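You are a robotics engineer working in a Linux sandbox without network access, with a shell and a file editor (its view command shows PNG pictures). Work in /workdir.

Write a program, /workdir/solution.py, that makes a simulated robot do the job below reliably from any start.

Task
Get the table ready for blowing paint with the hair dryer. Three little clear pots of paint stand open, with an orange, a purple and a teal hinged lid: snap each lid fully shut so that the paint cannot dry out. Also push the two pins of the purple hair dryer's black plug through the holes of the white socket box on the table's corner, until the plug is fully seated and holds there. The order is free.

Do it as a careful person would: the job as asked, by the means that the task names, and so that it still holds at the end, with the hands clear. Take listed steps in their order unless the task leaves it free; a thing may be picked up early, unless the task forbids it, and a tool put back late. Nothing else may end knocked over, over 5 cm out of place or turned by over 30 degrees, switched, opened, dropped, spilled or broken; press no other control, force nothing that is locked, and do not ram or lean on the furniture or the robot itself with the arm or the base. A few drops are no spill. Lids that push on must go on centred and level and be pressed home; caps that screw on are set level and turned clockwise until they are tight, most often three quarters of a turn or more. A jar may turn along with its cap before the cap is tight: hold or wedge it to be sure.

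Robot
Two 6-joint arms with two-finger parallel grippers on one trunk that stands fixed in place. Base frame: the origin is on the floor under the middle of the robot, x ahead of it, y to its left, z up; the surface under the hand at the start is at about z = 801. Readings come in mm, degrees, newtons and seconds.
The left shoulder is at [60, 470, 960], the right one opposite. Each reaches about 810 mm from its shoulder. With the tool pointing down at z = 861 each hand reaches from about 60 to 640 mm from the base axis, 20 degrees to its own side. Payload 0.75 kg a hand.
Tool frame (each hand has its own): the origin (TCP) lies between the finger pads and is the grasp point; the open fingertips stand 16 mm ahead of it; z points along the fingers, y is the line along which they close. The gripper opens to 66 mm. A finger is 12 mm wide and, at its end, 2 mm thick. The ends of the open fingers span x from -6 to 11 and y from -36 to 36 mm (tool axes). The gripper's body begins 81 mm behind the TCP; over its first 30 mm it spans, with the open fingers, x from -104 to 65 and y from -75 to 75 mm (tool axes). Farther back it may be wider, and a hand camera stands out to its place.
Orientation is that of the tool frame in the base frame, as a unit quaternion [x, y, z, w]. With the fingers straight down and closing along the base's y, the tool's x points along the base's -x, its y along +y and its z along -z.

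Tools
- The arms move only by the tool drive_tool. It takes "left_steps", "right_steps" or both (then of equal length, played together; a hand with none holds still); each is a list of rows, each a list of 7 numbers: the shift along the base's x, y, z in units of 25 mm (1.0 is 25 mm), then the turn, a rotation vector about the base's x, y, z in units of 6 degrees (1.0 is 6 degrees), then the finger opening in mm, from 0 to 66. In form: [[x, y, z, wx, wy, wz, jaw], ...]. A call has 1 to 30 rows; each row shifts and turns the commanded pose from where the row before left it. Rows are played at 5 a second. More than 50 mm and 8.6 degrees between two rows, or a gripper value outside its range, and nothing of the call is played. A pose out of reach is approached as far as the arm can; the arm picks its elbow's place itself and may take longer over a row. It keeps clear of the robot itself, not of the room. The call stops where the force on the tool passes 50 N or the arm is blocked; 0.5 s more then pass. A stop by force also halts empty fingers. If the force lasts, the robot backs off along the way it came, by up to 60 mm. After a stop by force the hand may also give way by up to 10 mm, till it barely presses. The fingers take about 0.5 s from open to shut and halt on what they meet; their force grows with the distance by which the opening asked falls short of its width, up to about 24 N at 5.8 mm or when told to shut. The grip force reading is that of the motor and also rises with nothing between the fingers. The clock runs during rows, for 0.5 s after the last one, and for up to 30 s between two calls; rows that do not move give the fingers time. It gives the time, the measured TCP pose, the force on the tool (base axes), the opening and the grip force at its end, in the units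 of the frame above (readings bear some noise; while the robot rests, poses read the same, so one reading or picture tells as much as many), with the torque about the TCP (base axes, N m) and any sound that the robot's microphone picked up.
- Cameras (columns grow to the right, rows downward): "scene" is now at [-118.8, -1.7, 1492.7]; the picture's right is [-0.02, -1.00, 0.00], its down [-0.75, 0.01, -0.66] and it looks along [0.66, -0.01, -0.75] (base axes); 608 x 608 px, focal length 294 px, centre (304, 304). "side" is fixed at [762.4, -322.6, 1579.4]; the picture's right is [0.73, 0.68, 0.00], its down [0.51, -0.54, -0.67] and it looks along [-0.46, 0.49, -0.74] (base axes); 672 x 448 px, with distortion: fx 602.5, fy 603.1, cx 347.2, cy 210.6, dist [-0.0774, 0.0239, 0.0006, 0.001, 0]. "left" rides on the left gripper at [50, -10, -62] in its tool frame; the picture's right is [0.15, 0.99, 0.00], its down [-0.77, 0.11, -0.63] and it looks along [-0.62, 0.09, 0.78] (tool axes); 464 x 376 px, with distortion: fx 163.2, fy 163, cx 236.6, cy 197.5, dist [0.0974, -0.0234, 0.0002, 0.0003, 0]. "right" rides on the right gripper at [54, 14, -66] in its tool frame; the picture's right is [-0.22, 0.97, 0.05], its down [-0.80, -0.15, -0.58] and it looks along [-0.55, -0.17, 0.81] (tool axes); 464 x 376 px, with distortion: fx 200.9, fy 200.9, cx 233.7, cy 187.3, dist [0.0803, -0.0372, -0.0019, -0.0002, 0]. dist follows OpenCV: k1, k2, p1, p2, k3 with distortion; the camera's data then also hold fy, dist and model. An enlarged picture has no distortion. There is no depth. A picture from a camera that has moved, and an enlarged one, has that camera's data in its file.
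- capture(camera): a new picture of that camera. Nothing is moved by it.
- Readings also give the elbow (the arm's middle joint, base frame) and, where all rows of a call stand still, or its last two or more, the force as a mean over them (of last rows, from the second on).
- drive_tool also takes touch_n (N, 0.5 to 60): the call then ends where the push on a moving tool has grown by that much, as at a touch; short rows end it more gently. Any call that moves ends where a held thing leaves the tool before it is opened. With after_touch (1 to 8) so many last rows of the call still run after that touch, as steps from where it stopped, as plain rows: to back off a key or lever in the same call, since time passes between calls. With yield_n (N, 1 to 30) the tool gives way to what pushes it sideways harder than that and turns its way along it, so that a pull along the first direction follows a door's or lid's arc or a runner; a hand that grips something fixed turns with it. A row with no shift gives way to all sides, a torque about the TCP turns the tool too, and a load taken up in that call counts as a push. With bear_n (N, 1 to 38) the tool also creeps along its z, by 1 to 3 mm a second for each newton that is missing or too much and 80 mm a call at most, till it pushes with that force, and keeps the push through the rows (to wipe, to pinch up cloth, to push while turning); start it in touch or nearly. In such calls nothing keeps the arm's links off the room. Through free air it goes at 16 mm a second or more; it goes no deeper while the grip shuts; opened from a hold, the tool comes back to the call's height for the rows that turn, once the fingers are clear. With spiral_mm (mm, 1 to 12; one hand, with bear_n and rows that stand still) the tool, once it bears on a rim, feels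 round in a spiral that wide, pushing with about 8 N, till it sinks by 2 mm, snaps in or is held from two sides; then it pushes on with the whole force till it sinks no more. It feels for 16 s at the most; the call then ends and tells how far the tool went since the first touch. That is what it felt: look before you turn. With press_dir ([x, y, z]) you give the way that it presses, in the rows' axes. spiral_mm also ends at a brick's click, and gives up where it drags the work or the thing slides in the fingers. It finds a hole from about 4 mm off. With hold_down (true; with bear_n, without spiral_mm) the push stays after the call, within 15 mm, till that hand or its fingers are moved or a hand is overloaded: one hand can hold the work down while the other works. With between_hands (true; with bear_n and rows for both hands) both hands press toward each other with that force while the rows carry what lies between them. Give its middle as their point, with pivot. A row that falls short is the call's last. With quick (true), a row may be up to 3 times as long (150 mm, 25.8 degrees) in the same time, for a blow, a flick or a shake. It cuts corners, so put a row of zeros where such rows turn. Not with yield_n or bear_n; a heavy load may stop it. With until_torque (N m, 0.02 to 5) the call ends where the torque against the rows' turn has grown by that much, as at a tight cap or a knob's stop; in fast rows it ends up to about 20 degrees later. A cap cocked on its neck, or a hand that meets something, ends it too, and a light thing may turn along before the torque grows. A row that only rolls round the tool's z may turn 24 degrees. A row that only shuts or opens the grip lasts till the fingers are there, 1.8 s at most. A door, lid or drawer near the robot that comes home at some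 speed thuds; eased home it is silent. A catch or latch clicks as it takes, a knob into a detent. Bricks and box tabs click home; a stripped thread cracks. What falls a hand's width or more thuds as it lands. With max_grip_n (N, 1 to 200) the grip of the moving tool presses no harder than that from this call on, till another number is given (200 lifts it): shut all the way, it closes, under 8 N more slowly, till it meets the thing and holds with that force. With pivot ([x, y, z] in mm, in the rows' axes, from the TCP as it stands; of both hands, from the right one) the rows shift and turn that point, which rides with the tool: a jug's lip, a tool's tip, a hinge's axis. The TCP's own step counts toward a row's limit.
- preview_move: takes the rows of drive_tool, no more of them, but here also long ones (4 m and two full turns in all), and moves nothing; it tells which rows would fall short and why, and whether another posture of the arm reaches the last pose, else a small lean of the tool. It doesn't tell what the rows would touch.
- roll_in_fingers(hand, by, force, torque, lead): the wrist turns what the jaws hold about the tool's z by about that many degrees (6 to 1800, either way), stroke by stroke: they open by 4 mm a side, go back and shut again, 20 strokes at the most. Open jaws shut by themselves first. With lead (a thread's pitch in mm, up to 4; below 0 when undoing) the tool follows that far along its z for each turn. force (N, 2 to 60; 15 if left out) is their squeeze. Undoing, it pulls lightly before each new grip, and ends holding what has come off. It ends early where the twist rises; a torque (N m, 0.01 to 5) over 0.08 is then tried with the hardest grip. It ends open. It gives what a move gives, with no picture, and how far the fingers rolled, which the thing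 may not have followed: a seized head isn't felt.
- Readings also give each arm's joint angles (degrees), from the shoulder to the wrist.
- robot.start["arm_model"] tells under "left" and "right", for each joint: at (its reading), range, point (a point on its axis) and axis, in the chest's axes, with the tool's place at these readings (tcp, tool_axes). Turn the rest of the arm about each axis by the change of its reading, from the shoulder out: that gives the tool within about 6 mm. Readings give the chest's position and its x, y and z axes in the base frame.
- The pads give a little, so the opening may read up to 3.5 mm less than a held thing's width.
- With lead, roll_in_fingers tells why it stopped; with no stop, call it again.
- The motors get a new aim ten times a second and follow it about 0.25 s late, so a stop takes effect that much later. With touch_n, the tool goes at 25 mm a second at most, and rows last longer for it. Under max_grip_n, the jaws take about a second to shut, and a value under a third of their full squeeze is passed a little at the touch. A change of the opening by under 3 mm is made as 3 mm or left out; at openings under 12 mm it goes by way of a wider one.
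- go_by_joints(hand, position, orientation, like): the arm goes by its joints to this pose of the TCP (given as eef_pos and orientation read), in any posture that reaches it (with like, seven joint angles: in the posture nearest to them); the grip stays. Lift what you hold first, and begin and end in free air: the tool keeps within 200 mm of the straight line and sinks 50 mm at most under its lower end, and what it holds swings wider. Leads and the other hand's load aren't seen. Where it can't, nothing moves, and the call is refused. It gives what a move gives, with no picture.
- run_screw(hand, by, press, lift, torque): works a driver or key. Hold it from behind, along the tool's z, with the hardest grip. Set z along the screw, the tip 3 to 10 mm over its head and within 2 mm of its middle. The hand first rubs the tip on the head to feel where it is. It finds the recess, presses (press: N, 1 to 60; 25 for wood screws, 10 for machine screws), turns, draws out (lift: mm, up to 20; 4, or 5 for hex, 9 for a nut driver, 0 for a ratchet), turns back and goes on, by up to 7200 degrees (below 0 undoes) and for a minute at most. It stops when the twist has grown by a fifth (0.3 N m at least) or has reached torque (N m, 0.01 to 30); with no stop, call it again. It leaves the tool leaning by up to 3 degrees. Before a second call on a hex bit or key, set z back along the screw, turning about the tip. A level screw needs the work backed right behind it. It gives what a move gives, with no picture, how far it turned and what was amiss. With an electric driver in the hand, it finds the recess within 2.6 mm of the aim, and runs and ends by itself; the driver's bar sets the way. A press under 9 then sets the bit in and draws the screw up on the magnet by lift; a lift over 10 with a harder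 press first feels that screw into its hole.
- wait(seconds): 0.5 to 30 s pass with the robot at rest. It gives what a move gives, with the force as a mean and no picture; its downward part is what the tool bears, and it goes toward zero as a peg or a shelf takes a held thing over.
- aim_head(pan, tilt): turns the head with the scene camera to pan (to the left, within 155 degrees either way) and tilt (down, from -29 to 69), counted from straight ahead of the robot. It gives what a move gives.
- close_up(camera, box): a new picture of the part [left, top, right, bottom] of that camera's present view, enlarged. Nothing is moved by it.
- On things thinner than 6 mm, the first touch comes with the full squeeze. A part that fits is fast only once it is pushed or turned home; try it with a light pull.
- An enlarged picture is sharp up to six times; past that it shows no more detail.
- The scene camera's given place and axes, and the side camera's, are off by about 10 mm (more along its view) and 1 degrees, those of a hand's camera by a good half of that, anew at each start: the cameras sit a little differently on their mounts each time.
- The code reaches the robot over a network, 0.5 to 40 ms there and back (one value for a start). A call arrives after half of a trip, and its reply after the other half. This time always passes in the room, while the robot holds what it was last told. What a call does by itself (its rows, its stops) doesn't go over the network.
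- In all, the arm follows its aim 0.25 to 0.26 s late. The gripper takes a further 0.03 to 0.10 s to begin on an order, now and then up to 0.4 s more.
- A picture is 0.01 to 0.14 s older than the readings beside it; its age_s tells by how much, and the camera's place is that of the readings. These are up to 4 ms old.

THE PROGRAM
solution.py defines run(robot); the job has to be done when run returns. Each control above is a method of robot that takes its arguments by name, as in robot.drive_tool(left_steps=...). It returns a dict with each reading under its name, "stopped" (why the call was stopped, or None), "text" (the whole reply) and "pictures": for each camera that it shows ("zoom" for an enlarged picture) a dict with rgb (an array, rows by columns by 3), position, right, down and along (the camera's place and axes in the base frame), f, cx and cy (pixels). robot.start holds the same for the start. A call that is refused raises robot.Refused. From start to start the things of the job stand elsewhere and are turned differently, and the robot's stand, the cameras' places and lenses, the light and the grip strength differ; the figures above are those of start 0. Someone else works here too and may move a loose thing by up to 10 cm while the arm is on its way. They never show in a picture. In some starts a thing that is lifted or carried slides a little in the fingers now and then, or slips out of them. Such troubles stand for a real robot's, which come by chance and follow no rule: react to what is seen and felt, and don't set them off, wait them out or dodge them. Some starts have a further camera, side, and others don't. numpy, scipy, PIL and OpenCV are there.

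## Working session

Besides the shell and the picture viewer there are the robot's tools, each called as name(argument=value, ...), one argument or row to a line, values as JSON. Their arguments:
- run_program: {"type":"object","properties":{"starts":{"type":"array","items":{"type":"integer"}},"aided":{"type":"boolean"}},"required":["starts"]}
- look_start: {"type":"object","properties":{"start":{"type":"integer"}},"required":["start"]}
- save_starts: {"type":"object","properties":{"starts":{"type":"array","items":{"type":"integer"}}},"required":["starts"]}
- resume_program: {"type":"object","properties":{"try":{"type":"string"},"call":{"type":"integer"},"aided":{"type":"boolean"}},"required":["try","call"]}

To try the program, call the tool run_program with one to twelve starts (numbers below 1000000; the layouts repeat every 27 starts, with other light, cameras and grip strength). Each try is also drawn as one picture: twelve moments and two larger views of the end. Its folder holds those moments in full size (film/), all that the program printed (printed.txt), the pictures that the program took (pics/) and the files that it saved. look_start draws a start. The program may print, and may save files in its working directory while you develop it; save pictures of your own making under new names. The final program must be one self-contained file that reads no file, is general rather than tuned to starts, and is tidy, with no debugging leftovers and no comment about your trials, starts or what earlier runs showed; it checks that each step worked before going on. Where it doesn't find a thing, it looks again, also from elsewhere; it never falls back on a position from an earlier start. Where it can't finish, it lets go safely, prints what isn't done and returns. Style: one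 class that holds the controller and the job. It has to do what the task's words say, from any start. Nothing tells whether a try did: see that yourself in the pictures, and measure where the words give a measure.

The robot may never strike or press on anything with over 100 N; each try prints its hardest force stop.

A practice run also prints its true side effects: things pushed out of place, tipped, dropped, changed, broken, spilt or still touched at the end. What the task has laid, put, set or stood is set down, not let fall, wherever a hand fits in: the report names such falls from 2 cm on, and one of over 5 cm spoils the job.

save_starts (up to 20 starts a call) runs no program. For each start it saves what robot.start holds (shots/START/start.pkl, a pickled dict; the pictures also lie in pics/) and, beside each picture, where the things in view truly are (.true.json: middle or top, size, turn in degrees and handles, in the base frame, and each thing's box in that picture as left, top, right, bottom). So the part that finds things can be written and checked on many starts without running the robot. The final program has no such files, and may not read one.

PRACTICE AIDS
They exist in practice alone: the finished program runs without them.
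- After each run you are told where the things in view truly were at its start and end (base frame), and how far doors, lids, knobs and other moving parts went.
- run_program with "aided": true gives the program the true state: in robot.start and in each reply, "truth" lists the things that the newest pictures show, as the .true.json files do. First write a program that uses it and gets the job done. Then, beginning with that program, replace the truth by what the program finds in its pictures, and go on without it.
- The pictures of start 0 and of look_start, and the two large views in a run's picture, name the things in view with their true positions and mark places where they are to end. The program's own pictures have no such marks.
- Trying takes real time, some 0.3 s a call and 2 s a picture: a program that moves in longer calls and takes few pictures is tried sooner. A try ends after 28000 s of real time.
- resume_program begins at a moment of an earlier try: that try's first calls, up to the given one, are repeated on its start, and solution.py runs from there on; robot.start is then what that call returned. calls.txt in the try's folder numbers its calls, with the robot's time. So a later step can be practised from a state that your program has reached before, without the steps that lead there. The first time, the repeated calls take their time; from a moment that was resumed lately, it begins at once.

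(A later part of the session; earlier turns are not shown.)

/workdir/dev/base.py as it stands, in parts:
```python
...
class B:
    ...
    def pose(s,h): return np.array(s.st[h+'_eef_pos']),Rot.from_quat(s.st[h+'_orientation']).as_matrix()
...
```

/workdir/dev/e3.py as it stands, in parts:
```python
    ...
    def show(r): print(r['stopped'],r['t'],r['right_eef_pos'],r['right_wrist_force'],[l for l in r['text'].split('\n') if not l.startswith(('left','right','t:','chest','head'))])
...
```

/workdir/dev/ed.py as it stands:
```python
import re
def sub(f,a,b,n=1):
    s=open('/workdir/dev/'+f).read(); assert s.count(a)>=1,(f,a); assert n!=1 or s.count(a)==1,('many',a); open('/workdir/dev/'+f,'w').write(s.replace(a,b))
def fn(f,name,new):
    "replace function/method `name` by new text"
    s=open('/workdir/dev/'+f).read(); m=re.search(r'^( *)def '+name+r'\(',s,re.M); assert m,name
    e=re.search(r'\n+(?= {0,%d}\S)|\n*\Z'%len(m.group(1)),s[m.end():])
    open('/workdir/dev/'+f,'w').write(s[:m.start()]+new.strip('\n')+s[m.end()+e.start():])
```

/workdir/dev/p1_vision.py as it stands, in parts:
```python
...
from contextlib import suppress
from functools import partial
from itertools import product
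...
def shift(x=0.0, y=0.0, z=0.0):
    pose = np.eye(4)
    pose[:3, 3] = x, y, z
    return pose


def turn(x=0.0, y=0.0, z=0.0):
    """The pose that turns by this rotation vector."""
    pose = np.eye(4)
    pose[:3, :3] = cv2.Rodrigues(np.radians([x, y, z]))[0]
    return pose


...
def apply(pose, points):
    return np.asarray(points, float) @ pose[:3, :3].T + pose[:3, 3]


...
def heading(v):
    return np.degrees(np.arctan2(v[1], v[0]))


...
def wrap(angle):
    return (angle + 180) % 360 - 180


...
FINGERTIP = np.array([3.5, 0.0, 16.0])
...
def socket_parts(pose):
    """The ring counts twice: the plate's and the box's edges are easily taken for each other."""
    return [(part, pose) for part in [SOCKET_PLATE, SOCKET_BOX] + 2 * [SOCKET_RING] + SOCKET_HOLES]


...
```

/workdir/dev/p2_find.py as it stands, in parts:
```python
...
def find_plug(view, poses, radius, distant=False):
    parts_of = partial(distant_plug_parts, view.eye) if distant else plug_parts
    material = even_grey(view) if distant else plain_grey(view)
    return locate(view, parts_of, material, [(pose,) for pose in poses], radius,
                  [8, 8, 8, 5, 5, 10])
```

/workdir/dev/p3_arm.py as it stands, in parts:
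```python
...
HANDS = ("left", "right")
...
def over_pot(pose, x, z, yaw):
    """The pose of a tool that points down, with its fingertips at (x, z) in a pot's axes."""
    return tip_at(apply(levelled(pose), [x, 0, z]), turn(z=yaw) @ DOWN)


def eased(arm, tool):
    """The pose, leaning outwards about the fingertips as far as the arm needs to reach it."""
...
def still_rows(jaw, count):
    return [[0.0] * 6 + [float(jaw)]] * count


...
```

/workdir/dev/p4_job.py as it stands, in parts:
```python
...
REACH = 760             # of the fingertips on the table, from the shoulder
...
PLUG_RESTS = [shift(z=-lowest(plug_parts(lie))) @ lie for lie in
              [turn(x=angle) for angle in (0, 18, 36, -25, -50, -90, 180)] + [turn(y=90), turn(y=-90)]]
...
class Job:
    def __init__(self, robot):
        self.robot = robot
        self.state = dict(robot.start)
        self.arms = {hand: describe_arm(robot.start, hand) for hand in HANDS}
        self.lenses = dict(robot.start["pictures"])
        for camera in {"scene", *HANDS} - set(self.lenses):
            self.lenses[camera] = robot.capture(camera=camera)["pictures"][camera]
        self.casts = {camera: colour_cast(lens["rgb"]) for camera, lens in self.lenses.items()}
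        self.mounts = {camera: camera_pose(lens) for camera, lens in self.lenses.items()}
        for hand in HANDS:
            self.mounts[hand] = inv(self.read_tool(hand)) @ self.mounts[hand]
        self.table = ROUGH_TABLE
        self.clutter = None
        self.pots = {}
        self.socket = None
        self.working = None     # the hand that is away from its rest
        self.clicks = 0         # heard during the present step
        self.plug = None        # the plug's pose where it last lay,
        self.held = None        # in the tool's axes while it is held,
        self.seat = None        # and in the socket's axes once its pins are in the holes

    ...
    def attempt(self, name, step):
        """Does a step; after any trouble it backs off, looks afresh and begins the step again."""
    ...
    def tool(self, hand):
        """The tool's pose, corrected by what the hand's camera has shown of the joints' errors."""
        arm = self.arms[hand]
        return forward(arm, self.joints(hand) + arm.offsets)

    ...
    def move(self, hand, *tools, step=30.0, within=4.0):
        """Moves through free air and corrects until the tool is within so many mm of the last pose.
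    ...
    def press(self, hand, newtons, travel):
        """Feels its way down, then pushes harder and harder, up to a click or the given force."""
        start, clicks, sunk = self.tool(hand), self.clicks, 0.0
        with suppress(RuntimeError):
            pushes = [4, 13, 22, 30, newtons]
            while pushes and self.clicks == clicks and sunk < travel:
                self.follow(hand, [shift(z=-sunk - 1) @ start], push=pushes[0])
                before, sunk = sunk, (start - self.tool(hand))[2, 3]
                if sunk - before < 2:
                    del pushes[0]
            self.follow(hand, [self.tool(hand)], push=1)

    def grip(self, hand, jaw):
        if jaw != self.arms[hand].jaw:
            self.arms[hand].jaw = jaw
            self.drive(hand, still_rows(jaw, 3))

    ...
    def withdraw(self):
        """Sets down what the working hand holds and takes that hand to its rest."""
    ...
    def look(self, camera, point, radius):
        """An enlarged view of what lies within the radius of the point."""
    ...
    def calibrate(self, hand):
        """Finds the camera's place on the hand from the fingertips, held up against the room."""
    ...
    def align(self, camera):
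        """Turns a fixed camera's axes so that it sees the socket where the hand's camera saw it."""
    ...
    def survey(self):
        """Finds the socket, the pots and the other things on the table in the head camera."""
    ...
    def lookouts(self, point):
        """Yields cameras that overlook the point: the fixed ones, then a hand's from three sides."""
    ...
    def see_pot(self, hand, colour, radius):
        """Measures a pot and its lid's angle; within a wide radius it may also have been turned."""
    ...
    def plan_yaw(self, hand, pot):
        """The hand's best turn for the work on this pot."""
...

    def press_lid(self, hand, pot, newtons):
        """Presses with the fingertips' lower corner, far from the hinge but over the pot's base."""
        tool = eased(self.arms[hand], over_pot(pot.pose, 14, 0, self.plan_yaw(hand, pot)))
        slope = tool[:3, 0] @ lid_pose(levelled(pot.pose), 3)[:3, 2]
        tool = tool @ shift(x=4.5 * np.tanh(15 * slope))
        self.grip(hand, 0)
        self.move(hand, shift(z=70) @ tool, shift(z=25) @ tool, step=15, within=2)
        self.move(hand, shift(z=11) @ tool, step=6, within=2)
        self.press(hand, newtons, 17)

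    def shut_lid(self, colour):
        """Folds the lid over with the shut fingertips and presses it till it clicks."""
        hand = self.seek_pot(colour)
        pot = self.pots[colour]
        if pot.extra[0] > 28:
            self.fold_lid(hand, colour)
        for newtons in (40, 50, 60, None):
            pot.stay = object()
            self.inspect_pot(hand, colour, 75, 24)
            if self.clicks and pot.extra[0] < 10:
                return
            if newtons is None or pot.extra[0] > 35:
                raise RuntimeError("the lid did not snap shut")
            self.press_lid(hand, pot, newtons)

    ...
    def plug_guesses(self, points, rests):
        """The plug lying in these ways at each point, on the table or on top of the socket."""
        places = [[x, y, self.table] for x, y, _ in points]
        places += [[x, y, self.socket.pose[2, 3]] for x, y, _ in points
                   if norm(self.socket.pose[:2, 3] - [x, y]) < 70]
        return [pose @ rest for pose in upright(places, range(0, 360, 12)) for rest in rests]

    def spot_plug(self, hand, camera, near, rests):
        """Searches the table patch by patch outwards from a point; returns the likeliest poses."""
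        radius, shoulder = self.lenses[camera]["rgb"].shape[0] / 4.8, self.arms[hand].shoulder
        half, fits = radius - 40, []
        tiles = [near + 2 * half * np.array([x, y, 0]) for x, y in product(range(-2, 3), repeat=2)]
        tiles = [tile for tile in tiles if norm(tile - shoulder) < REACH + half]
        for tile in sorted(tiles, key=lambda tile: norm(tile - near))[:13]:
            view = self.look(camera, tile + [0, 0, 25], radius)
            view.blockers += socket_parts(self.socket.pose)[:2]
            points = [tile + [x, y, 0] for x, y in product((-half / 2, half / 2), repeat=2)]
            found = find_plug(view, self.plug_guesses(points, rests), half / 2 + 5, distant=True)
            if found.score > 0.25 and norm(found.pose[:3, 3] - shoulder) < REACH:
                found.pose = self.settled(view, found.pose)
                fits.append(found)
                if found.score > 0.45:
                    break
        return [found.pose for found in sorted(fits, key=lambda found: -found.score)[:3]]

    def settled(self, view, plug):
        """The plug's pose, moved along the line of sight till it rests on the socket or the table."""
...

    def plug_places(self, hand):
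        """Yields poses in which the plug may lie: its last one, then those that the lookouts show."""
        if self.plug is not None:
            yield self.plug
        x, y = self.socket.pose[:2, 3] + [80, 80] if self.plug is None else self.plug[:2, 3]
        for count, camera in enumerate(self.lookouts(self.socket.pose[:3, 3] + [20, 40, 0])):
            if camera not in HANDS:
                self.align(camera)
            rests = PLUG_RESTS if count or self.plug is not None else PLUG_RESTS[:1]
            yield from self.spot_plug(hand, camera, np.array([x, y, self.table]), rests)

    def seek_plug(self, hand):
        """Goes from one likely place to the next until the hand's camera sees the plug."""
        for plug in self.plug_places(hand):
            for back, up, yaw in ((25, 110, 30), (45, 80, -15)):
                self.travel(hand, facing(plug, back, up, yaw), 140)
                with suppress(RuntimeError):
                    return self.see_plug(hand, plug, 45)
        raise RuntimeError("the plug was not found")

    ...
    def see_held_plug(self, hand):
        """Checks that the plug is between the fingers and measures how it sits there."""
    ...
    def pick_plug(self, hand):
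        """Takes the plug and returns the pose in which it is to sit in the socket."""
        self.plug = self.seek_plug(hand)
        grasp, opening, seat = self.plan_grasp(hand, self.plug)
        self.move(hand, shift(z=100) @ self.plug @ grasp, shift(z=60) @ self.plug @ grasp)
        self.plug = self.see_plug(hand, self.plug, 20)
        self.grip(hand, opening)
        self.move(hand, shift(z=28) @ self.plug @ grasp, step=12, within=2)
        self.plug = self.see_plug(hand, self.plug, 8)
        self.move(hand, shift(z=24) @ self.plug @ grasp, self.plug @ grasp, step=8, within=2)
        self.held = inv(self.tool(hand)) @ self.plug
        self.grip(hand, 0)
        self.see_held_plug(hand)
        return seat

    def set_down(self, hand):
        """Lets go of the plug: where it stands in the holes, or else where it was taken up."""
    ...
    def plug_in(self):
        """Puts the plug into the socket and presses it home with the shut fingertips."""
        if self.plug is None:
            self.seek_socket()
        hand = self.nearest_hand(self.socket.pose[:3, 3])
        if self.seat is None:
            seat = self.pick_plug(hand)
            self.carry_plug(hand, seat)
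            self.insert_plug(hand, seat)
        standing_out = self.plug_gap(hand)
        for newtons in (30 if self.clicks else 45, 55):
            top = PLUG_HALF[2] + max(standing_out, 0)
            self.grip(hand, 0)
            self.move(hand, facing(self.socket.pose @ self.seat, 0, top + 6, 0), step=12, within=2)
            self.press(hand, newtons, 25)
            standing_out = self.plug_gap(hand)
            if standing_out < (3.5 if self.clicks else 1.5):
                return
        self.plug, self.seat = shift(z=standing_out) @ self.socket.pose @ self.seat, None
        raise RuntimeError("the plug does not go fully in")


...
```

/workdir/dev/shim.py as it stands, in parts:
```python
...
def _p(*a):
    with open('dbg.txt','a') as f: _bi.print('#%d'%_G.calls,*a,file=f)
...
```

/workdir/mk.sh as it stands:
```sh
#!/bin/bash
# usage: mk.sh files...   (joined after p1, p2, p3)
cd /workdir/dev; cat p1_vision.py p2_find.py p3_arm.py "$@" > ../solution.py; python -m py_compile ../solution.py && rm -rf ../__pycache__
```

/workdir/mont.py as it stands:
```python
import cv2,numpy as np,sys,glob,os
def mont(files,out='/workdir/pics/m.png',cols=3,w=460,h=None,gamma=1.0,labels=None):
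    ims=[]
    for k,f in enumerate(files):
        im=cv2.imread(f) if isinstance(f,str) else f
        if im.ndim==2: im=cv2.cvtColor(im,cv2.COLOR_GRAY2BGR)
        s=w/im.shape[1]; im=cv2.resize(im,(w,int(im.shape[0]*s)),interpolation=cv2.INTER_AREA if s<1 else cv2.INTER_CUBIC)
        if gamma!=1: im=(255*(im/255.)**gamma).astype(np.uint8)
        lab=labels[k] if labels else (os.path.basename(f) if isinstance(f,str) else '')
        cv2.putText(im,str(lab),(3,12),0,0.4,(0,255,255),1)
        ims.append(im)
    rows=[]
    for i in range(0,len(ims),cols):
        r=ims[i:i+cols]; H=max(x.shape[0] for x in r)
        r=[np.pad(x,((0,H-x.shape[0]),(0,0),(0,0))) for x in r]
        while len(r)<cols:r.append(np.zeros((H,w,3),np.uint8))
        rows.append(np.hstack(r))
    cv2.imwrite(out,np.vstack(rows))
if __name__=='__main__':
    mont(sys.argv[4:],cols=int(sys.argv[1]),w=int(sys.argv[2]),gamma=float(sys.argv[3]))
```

```bash
cd /workdir && d=$(ls -d runs/*_start777001 | tail -1); echo $d; tail -n +8 $d/dbg.txt | cut -c1-130
```

```text
runs/024_start777001
#18 purple left 0.87 [576.7 210.3 820.4] yaw 9.6 tilt 4.1 [62.5] ERR [ 16.1  15.3 -11.6] [0.7 4.  3.2] 13.3 0.9s
#21 purple left 0.82 [583.5 199.3 837.8] yaw 7.8 tilt 4.9 [18.1] ERR [23.   4.4  5.8] [ 0.8 -4.8  1.4] 13.3 0.6s
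#25 purple left 0.80 [562.6 191.4 829.8] yaw 5.9 tilt 0.9 [18.6] ERR [ 2.1 -3.6 -2.2] [-0.9 -0.1 -0.5] 13.3 0.4s
#25 X 9 hover diff [-2.4 -1.7  2.8]
#27        hover tip [9.2 1.4 8.8] 3.9 [534.0, 190.0, 833.0] [561.0, 193.0, 812.0] 0
#28    _main push 4 miss [ 0.4 -0.4  0.6] F [ 3.5 -2.9  9.1] lean 12  
#29        x9_4 tip [9.6 0.9 8.4] 3.7 [534.0, 189.0, 833.0] [561.0, 193.0, 812.0] 1
#30    _main push 4 miss [ 0.4 -0.4  1. ] F [ 6.1 -2.7  9.8] lean 12  
#31        x9_4 tip [9.6 0.9 8.4] 3.7 [534.0, 189.0, 833.0] [561.0, 193.0, 812.0] 1
#32    _main push 13 miss [-0.6 -0.2  0.1] F [14.7 -8.4 20.6] lean 12  
#33        x9_13 tip [8.7 1.2 7.5] 3.3 [533.0, 190.0, 833.0] [560.0, 193.0, 812.0] 0
#34    _main push 20 miss [-1.1 -0.2  0.8] F [12.6 -6.4 26.3] lean 12  
#35        x9_20 tip [8.1 1.2 7.3] 3.1 [532.0, 190.0, 833.0] [559.0, 193.0, 812.0] 0
#36    _main push 26 miss [-1.9  0.2  0.5] F [ 6.4 -2.2 32.9] lean 11  
#37        x9_26 tip [7.3 1.6 6.9] 2.6 [532.0, 190.0, 832.0] [558.0, 193.0, 811.0] 0
#38    _main push 26 miss [-1.9  0.2  1. ] F [ 7.3 -2.7 33.5] lean 11  
#39        x9_26 tip [7.3 1.6 6.9] 2.7 [532.0, 190.0, 833.0] [558.0, 193.0, 812.0] 1
#40    _main push 26 miss [-2.1  0.3  1. ] F [-3.6  3.7 32.5] lean 11  
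#41        x9_26 tip [7.1 1.7 6.9] 2.6 [531.0, 190.0, 833.0] [558.0, 193.0, 812.0] 1
#42    _main push 1 miss [ 0.4 -0.8  1.1] F [ 18.2 -10.1  11.5] lean 12  
#45 purple left 0.83 [559.5 192.3 838.7] yaw 4.5 tilt 1.3 [5.] ERR [ 2.  -1.   6.7] [ 0.5  1.2 -2.4] 3.9 0.6s
#50 purple left 0.83 [560.  191.7 838.6] yaw 2.9 tilt 0.6 [4.8] ERR [ 2.5 -1.5  6.6] [-0.6  0.1 -4. ] 3.9 0.5s
#50 X 12 hover diff [-2.   2.1  2.3]
#55        hover tip [10.7 -0.1  7.7] 3.9 [531.0, 190.0, 833.0] [558.0, 193.0, 812.0] 0
#56    _main push 4 miss [-1.1  0.  -1. ] F [ 1.  -1.4  6.4] lean 12  
#57        x12_4 tip [9.6 0.  5.7] 3.9 [531.0, 190.0, 833.0] [557.0, 193.0, 812.0] 0
#58    _main push 4 miss [-0.8 -0.1  0.9] F [ 3.7 -2.4  9.7] lean 12  
#59        x12_4 tip [ 9.9 -0.1  5.6] 3.8 [531.0, 190.0, 833.0] [558.0, 193.0, 812.0] 0
#60    _main push 13 miss [-0.7 -0.5  0.5] F [ 5.1 -2.4 16.5] lean 12  
#61        x12_13 tip [10.  -0.6  5.1] 3.4 [531.0, 190.0, 833.0] [558.0, 193.0, 812.0] 0
#62    _main push 20 miss [-1.3 -0.2  0.5] F [ 21.2 -11.9  27.9] lean 12  
#63        x12_20 tip [ 9.4 -0.3  4.6] 3.0 [530.0, 190.0, 833.0] [557.0, 193.0, 812.0] 0
#64    _main push 26 miss [-1.8 -0.   0.8] F [ 2.7 -1.3 31.4] lean 11  
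#65        x12_26 tip [ 8.9 -0.   4.4] 2.9 [530.0, 190.0, 833.0] [556.0, 193.0, 812.0] 0
#66    _main push 26 miss [-1.8 -0.1  1. ] F [ 3.1 -1.2 30.7] lean 11  
#67        x12_26 tip [ 8.9 -0.1  4.4] 2.9 [530.0, 190.0, 833.0] [556.0, 193.0, 812.0] 1
#68    _main push 26 miss [-1.9 -0.1  1. ] F [ 3.5 -0.6 30.5] lean 11  
#69        x12_26 tip [ 8.8 -0.1  4.4] 2.9 [530.0, 190.0, 833.0] [556.0, 193.0, 812.0] 1
#70    _main push 1 miss [ 0.6 -0.5  1. ] F [-6.   3.8  5.1] lean 12  
#73 purple left 0.83 [558.7 193.  845.2] yaw 4.6 tilt 1.0 [4.7] ERR [ 2.2 -0.4 13.2] [ 0.7  0.7 -2.8] 3.9 0.6s
#79 purple left 0.80 [558.4 192.7 843.9] yaw 4.1 tilt 2.1 [6.6] ERR [ 1.9 -0.8 11.9] [ 0.1  2.1 -3.4] 3.9 0.4s
#79 X 14 hover diff [-0.7  1.   2.2]
#83        hover tip [14.3 -0.3 10.3] 3.9 [531.0, 190.0, 833.0] [558.0, 193.0, 812.0] 0
#84    _main push 4 miss [-2.5  1.1 -3.5] F [14.1 -7.7 11.8] lean 12  
#85        x14_4 tip [11.9  1.   5.9] 3.6 [531.0, 190.0, 833.0] [558.0, 193.0, 812.0] 0
#86    _main push 4 miss [-2.  -0.1  1.1] F [ 9.4 -4.9 13.5] lean 12  
#87        x14_4 tip [12.2 -0.2  6. ] 3.6 [532.0, 189.0, 833.0] [559.0, 192.0, 812.0] 1
#88    _main push 13 miss [-2.2  0.3  0.5] F [ 6.2 -3.1 20.7] lean 12  
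#89        x14_13 tip [12.1  0.2  5.5] 3.2 [532.0, 189.0, 833.0] [558.0, 192.0, 812.0] 0
#90    _main push 20 miss [-4.3  0.6  1. ] F [-17.7  11.4  22.5] lean 11  
#91        x14_20 tip [10.   0.6  5.5] 3.2 [530.0, 189.0, 833.0] [556.0, 192.0, 812.0] 0
#92    _main push 26 miss [-4.5  0.5  0.8] F [-21.8  14.8  27.1] lean 11  
#93        x14_26 tip [9.8 0.5 5.4] 3.0 [529.0, 188.0, 833.0] [556.0, 192.0, 812.0] 0
#94    _main push 26 miss [-4.7  0.4  0.9] F [-7.   5.2 29.9] lean 11  
#95        x14_26 tip [9.5 0.4 5.3] 3.0 [529.0, 188.0, 833.0] [556.0, 192.0, 812.0] 0
#96    _main push 26 miss [-4.8  0.2  1. ] F [-8.2  5.5 30.1] lean 11  
#97        x14_26 tip [9.4 0.2 5.3] 3.0 [529.0, 188.0, 833.0] [556.0, 192.0, 812.0] 1
#98    _main push 1 miss [-0.3 -0.4  0.8] F [-20.5  11.2   4.1] lean 11  
#101 purple left 0.84 [558.4 190.5 852. ] yaw 4.7 tilt 0.3 [4.6] ERR [ 2.9 -1.  20. ] [ 0.3  0.2 -2.7] 3.9 0.6s
#107 purple left 0.83 [557.8 191.1 850. ] yaw 3.8 tilt 0.6 [4.1] ERR [ 2.4 -0.4 18. ] [ 0.4 -0.5 -3.7] 3.9 0.4s
#107 X 16 hover diff [-1.5  1.2 -0.9]
#111        hover tip [16.1 -0.8 10.1] 3.9 [529.0, 188.0, 833.0] [556.0, 192.0, 812.0] 0
#112    _main push 4 miss [-1.2  0.8 -3.1] F [-16.9  10.2   4. ] lean 12  
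#113        x16_4 tip [14.9  0.1  6. ] 3.8 [528.0, 188.0, 833.0] [555.0, 192.0, 812.0] 0
#114    _main push 4 miss [-0.3  0.1  1. ] F [-19.1  11.8   7.8] lean 12  
#115        x16_4 tip [15.8 -0.7  6. ] 3.6 [529.0, 187.0, 833.0] [555.0, 191.0, 812.0] 1
#116    _main push 13 miss [-0.3 -1.   0.2] F [15.  -8.  18.9] lean 12  
#117        x16_13 tip [15.7 -1.8  5.2] 3.2 [529.0, 186.0, 833.0] [555.0, 190.0, 812.0] 1
#118    _main push 20 miss [-1.2 -1.5  0.9] F [ 6.2 -2.2 23.8] lean 11  
#119        x16_20 tip [14.7 -2.2  5.1] 3.1 [528.0, 186.0, 833.0] [554.0, 189.0, 812.0] 1
#120    _main push 26 miss [-2.2 -1.5  0.6] F [ 4.9 -1.7 29.7] lean 11  
#121        x16_26 tip [13.7 -2.1  4.8] 2.9 [527.0, 186.0, 833.0] [553.0, 189.0, 812.0] 1
#122    _main push 26 miss [-2.3 -1.5  0.9] F [ 5.7 -1.8 30.4] lean 11  
#123        x16_26 tip [13.6 -2.1  4.7] 2.9 [527.0, 186.0, 833.0] [553.0, 189.0, 812.0] 1
#124    _main push 26 miss [-2.6 -1.3  0.9] F [-2.   1.8 30.7] lean 11  
#125        x16_26 tip [13.4 -1.9  4.6] 2.7 [526.0, 186.0, 833.0] [553.0, 189.0, 812.0] 1
#126    _main push 1 miss [ 1.1 -0.5  1.4] F [-21.4  14.4   3. ] lean 11  
#130 purple left 0.85 [556.7 188.  853.6] yaw 5.2 tilt 0.6 [4.9] ERR [ 1.2 -0.5 21.6] [ 0.5  0.4 -2.3] 3.9 0.6s
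#135 purple left 0.80 [556.2 187.5 851.7] yaw 4.3 tilt 2.7 [5.5] ERR [ 0.7 -1.  19.7] [ 0.4 -2.7 -3.2] 3.9 0.5s
#135 X 18 hover diff [-1.3  0.2 -1.9]
#138        hover tip [16.8  0.1  9.3] 3.9 [528.0, 185.0, 833.0] [555.0, 188.0, 812.0] 0
#139    _main push 4 miss [-0.   0.4 -1.7] F [11.5 -6.7  9.6] lean 12  
#140        x18_4 tip [16.8  0.4  6.6] 3.6 [529.0, 185.0, 833.0] [555.0, 188.0, 812.0] 1
#141    _main push 4 miss [1.4 0.  0.5] F [ 19.6 -11.7  12.7] lean 12  
#142        x18_4 tip [18.2 -0.   6.1] 3.4 [530.0, 185.0, 834.0] [556.0, 188.0, 812.0] 3
#143    _main push 1 miss [ 1.3 -0.1  0.4] F [ 3.6 -2.7  8.8] lean 12  
```

```bash
cd /workdir && python - <<'EOF'
import sys; sys.path.insert(0,'dev')
from ed import *
fn('p4_job.py','press_lid','''
    def press_lid(self, hand, colour, newtons):
        """Presses with one corner of the fingertips, far from the hinge but over the pot's base."""
        def corner_at(z):
            leaning = over_pot(pot.pose, 13, z, yaw) @ shift(*FINGERTIP) @ turn(y=-12 * side)
            return eased(arm, leaning @ shift(*-FINGERTIP)) @ shift(x=-4.5 * side)

        arm, pot = self.arms[hand], self.pots[colour]
        yaw = self.plan_yaw(hand, pot)
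        side = 1 if abs(wrap(heading(pot.pose[:3, 3] - arm.shoulder) - yaw)) < 90 else -1
        self.grip(hand, 0)
        self.move(hand, corner_at(70), corner_at(20), step=15, within=2)
        with suppress(RuntimeError):
            self.see_pot(hand, colour, 14)
        self.move(hand, corner_at(11), step=6, within=1.5)
        self.press(hand, newtons, 17)
''')
sub('p4_job.py','self.press_lid(hand, pot, newtons)','self.press_lid(hand, colour, newtons)')
sub('p4_job.py','for newtons in (40, 50, 60, None):','for newtons in (50, 55, 60, None):')
sub('p4_job.py','pushes = [4, 13, 22, 30, newtons]','pushes = [push for push in (4, 13, 22, 30, 39) if push < newtons] + [newtons]')
sub('p4_job.py','(30 if self.clicks else 45, 55)','(22 if self.clicks else 45, 55)')
EOF
grep -n 'plug' runs/021_start424243/dbg.txt | head -24 | cut -c1-150; cd runs/021_start424243; ls v*plug* | head -14 | tr '\n' ' '
```

```text
50:#110 plug scene 0.22 [ 394.7 -142.   812.8] yaw -180.0 tilt 5.3 [] ERR [-225.3  166.   -15.7] [  -8.    -1.8 -175.8] 45 1.2s
51:#111 plug scene 0.22 [ 422.9 -278.4  873.1] yaw 6.8 tilt 9.9 [] ERR [-197.1   29.6   44.6] [ 7.7 -6.3 11.2] 45 1.1s
52:#112 plug scene 0.19 [503.2  32.8 854.6] yaw 23.7 tilt 0.9 [] ERR [-116.8  340.8   26.1] [ 0.7  0.6 27.7] 45 0.7s
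53:#113 plug scene 0.22 [ 301.  -194.   858.1] yaw 97.0 tilt 10.2 [] ERR [-319.   114.    29.6] [ -0.2 -11.6 100.3] 45 1.1s
54:#114 plug scene 0.19 [ 607.9 -198.5  879.1] yaw 1.5 tilt 4.3 [] ERR [-12.1 109.5  50.6] [-1.9 -3.8  5.4] 45 0.7s
55:#115 plug scene 0.42 [ 325.2 -307.7  827.2] yaw 101.7 tilt 20.8 [] ERR [-294.8    0.3   -1.3] [  7.4 -22.8 102.7] 45 1.8s
56:#116 plug scene 0.23 [ 641.5 -317.   810.7] yaw -149.6 tilt 1.9 [] ERR [ 21.5  -9.  -17.8] [   2.4   -0.3 -145.6] 45 1.0s
57:#117 plug scene 0.22 [296.4  12.3 847.5] yaw 95.0 tilt 2.1 [] ERR [-323.6  320.3   19. ] [ 2.3 -0.8 99. ] 45 1.1s
58:#118 plug scene 0.28 [693.9 -57.3 884.2] yaw 71.8 tilt 7.5 [] ERR [ 73.9 250.7  55.7] [ 3.   7.5 75.4] 45 1.1s
59:#119 plug scene 0.34 [ 162.1 -297.4  844.6] yaw -1.1 tilt 22.9 [] ERR [-457.9   10.6   16.1] [-1.6 22.8  3.4] 45 1.5s
60:#120 plug scene 0.25 [ 514.5 -634.8  861.9] yaw 45.7 tilt 7.6 [] ERR [-105.5 -326.8   33.4] [ 5.   6.  49.4] 45 1.1s
61:#121 plug scene 0.23 [391.  162.3 808.9] yaw 102.7 tilt 11.5 [] ERR [-229.   470.3  -19.6] [ 12.8   3.6 106.8] 45 1.1s
62:#122 plug scene 0.15 [ 737.3 -246.6  819.3] yaw 45.3 tilt 4.2 [] ERR [117.3  61.4  -9.2] [-3.2  3.  49.4] 45 0.7s
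63:#125 plug right 0.61 [ 335.3 -323.7  810.8] yaw 4.7 tilt 89.7 [] ERR [-284.7  -15.7  -17.7] [ 78.1 -55.2  60.7] 45 2.6s
64:#125 >> Trouble in seating the plug: the plug cannot be taken as it lies.
79:#143 plug right 0.61 [ 334.  -325.2  811.7] yaw -1.1 tilt 92.2 [] ERR [-286.   -17.2  -16.8] [ 81.5 -53.9  57.2] 45 1.7s
80:#143 >> Trouble in seating the plug: the plug cannot be taken as it lies.
95:#162 plug right 0.61 [ 333.9 -325.5  811.8] yaw -1.9 tilt 92.5 [] ERR [-286.1  -17.5  -16.7] [ 81.6 -54.9  58.3] 45 1.8s
96:#162 >> Trouble in seating the plug: the plug cannot be taken as it lies.
111:#181 plug right 0.60 [ 333.7 -325.1  810.5] yaw -1.0 tilt 92.0 [] ERR [-286.3  -17.1  -18. ] [ 80.5 -56.5  61. ] 45 1.7s
112:#183 plug right 0.49 [ 324.  -306.7  824.4] yaw -175.8 tilt 7.0 [] ERR [-296.     1.3   -4.1] [   9.7    4.1 -171.3] 45 1.7s
114:#186 plug scene 0.36 [ 350.3 -326.8  782.5] yaw -173.6 tilt 165.6 [] ERR [-269.7  -18.8  -46. ] [ -4.4 175.6  21.8] 45 2.7s
115:#187 plug scene 0.23 [ 582.8 -302.3  862.2] yaw -167.6 tilt 49.9 [] ERR [-37.2   5.7  33.7] [   8.4   68.3 -145.4] 45 2.7s
116:#188 plug scene 0.36 [ 181.9 -420.1  804.3] yaw -20.9 tilt 33.5 [] ERR [-438.1 -112.1  -24.2] [-23.6  23.8 -11.8] 45 2.6s
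v110_plug.jpg v111_plug.jpg v112_plug.jpg v113_plug.jpg v114_plug.jpg v115_plug.jpg v116_plug.jpg v117_plug.jpg v118_plug.jpg v119_plug.jpg v120_plug.jpg v121_plug.jpg v122_plug.jpg v125_plug.jpg 
```

look_start(
  start=424243,
)

```text
t: 0.0
left_eef_pos: [261.7, 125.6, 1097.4]
left_orientation: [0.0, 1.0, 0.005, -0.003]
left_wrist_force: [-0.5, 0.0, 0.2]
left_wrist_torque: [0.02, 0.0, -0.02]
left_opening: 66.0
left_grip_force: 0.0
left_joint angles: [59.6, 9.0, 0.0, 71.4, 0.0, 100.3, 59.5]
left_elbow: [113.2, 378.9, 1247.2]
right_eef_pos: [284.9, -53.1, 1064.7]
right_orientation: [-0.001, 1.0, -0.007, -0.004]
right_wrist_force: [0.4, 0.7, 0.2]
right_wrist_torque: [0.04, -0.03, 0.01]
right_opening: 66.0
right_grip_force: 0.0
right_joint angles: [61.6, 25.5, 0.0, 53.1, 0.1, 102.3, 61.5]
right_elbow: [146.8, -308.9, 1205.0]
chest position: [0.2, 0.0, 959.9]
chest axes: [[1.0, 0.0, 0.0], [0.0, 1.0, 0.0], [0.0, 0.0, 1.0]]
head pan, tilt: [-6.5, 39.1]
pictures: runs/025_start424243/pics/000_scene.png, runs/025_start424243/pics/000_right.png, runs/025_start424243/pics/000_left.png, runs/025_start424243/pics/000_side.png
```

```bash
cd /workdir/runs/021_start424243; python ../../mont.py 2 620 0.8 ../025_start424243/pics/000_side.png v116_plug.jpg v115_plug.jpg v125_plug.jpg
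```

```text
(no output)
```

View /workdir/pics/m.png

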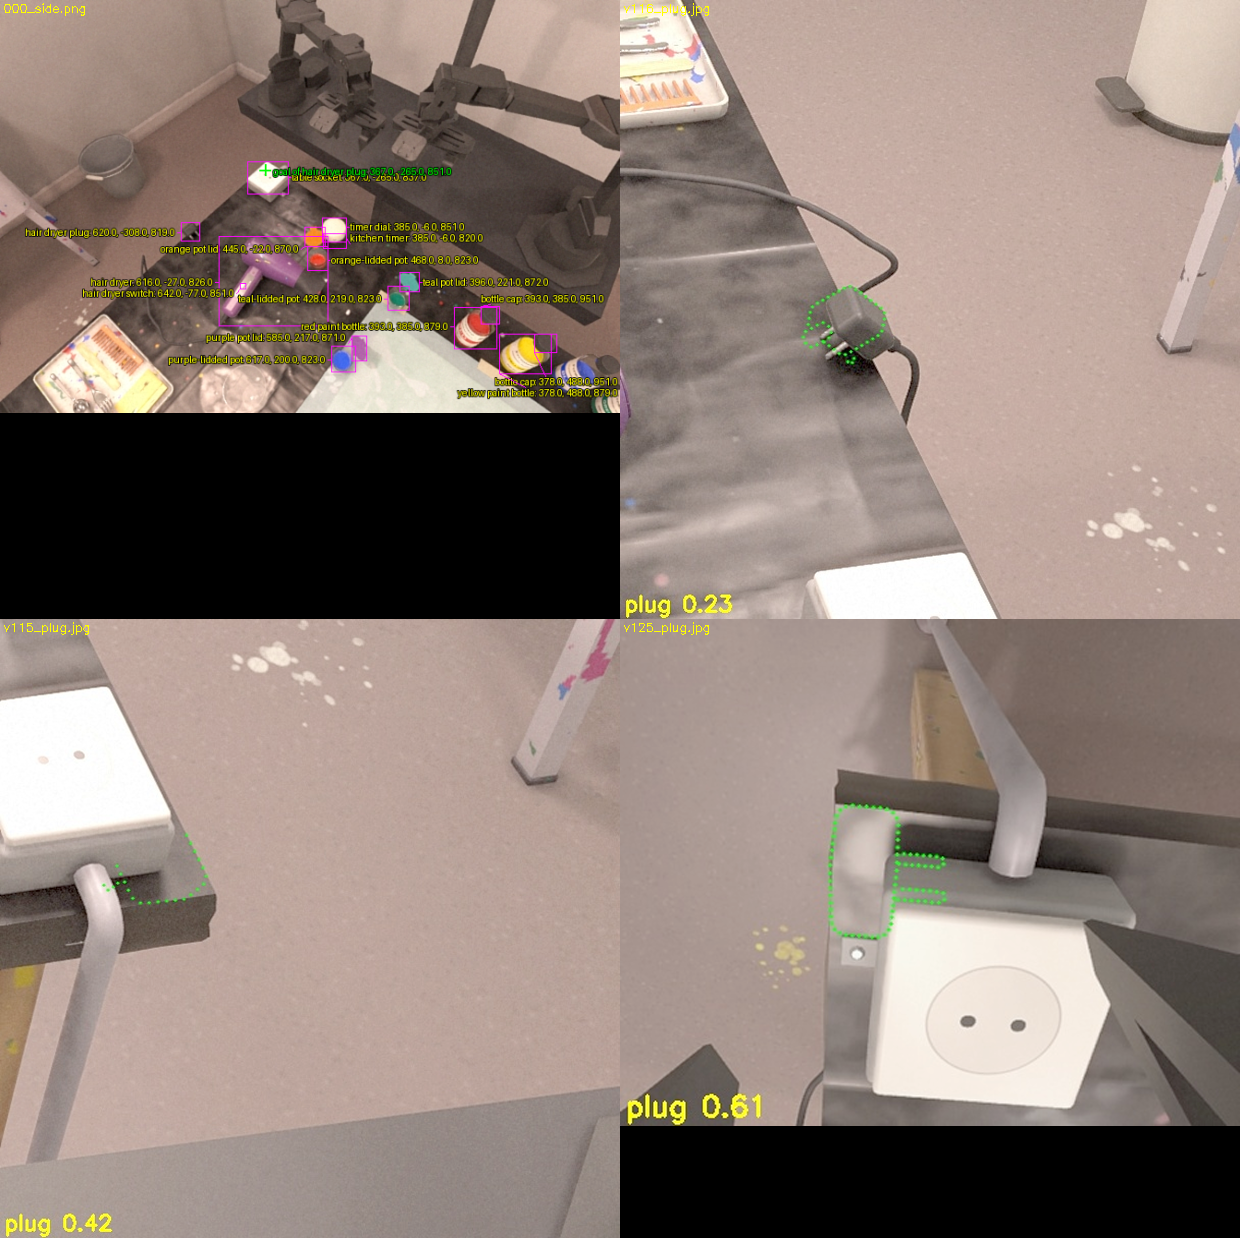

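```bash
cd /workdir && cp dev/p4_job.py dev/old/p4_job_021.py && python - <<'EOF'
import sys; sys.path.insert(0,'dev')
from ed import *
sub('p4_job.py','''        self.plug = None        # the plug's pose where it last lay,
''','''        self.searched = []      # places where the hand has looked for the plug
        self.plug = None        # the plug's pose where it last lay,
''')
fn('p4_job.py','spot_plug','''
    def searches_at(self, pose):
        return sum(norm((pose - other)[:2, 3]) < 30 for other in self.searched)

    def spot_plug(self, hand, camera, near):
        """Searches the table patch by patch outwards from a point; returns the likeliest poses.

        A plug on its pins is looked for first. Places that were tried in vain count for less.
        """
        radius, shoulder = self.lenses[camera]["rgb"].shape[0] / 4.8, self.arms[hand].shoulder
        half, fits = radius - 40, []
        tiles = [near + 2 * half * np.array([x, y, 0]) for x, y in product(range(-2, 3), repeat=2)]
        tiles = sorted((tile for tile in tiles if norm(tile - shoulder) < REACH + half),
                       key=lambda tile: norm(tile - near))[:13]
        view_at = cache(lambda x, y, z: self.look(camera, [x, y, z + 25], radius))
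        for rests, tile in product((PLUG_RESTS[:1], PLUG_RESTS[1:]), tiles):
            view = view_at(*tile)
            view.blockers += socket_parts(self.socket.pose)[:2]
            points = [tile + [x, y, 0] for x, y in product((-half / 2, half / 2), repeat=2)]
            found = find_plug(view, self.plug_guesses(points, rests), half / 2 + 5, distant=True)
            if found.score > 0.25 and norm(found.pose[:3, 3] - shoulder) < REACH:
                found.pose = self.settled(view, found.pose)
                found.score -= 0.12 * self.searches_at(found.pose)
                fits.append(found)
                if found.score > 0.45:
                    break
        return [found.pose for found in sorted(fits, key=lambda found: -found.score)[:3]]
''')
fn('p4_job.py','plug_places','''
    def plug_places(self, hand):
        """Yields poses in which the plug may lie: its last one, then those that the lookouts show."""
        near = np.append(self.socket.pose[:2, 3] + [80, 80], self.table)
        if self.plug is not None and self.searches_at(self.plug) < 2:
            yield self.plug
        for camera in self.lookouts(near):
            if camera in HANDS:
                near = np.append(self.camera(camera)[:2, 3] + [50, 0], self.table)
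            else:
                self.align(camera)
            yield from self.spot_plug(hand, camera, near)
''')
sub('p4_job.py','''        for plug in self.plug_places(hand):
''','''        for plug in self.plug_places(hand):
            self.searched.append(plug)
''')
sub('p4_job.py','''        self.see_held_plug(hand)
        return seat
''','''        self.see_held_plug(hand)
        self.searched = []
        return seat
''')
sub('p1_vision.py','from functools import partial','from functools import cache, partial')
EOF
cat > dev/x6.py <<'EOF'
def _main(j):
    "plug only, with one deliberate drop while it is carried"
    for hand in HANDS: j.calibrate(hand)
    j.survey()
    rng=np.random.default_rng(int(abs(j.robot.start['left_eef_pos'][0])*10)); left=[int(rng.integers(3,26))]
    drive=j.drive
    def d(hand,rows):
        if j.held is not None and left[0]>=0 and _sys._getframe(1).f_code.co_name!='grip':
            if left[0]<len(rows):
                k=left[0]; _p('>> DROP at',apply(j.tool(hand),FINGERTIP))
                rows=rows[:k]+still_rows(50,3)+rows[k:]+still_rows(0,2); left[0]=-1
            else: left[0]-=len(rows)
        return drive(hand,rows)
    j.drive=d
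    j.attempt('seating the plug',j.plug_in); j.withdraw()
EOF
./mk.sh p4_job.py shim.py
```

```text
(no output)
```

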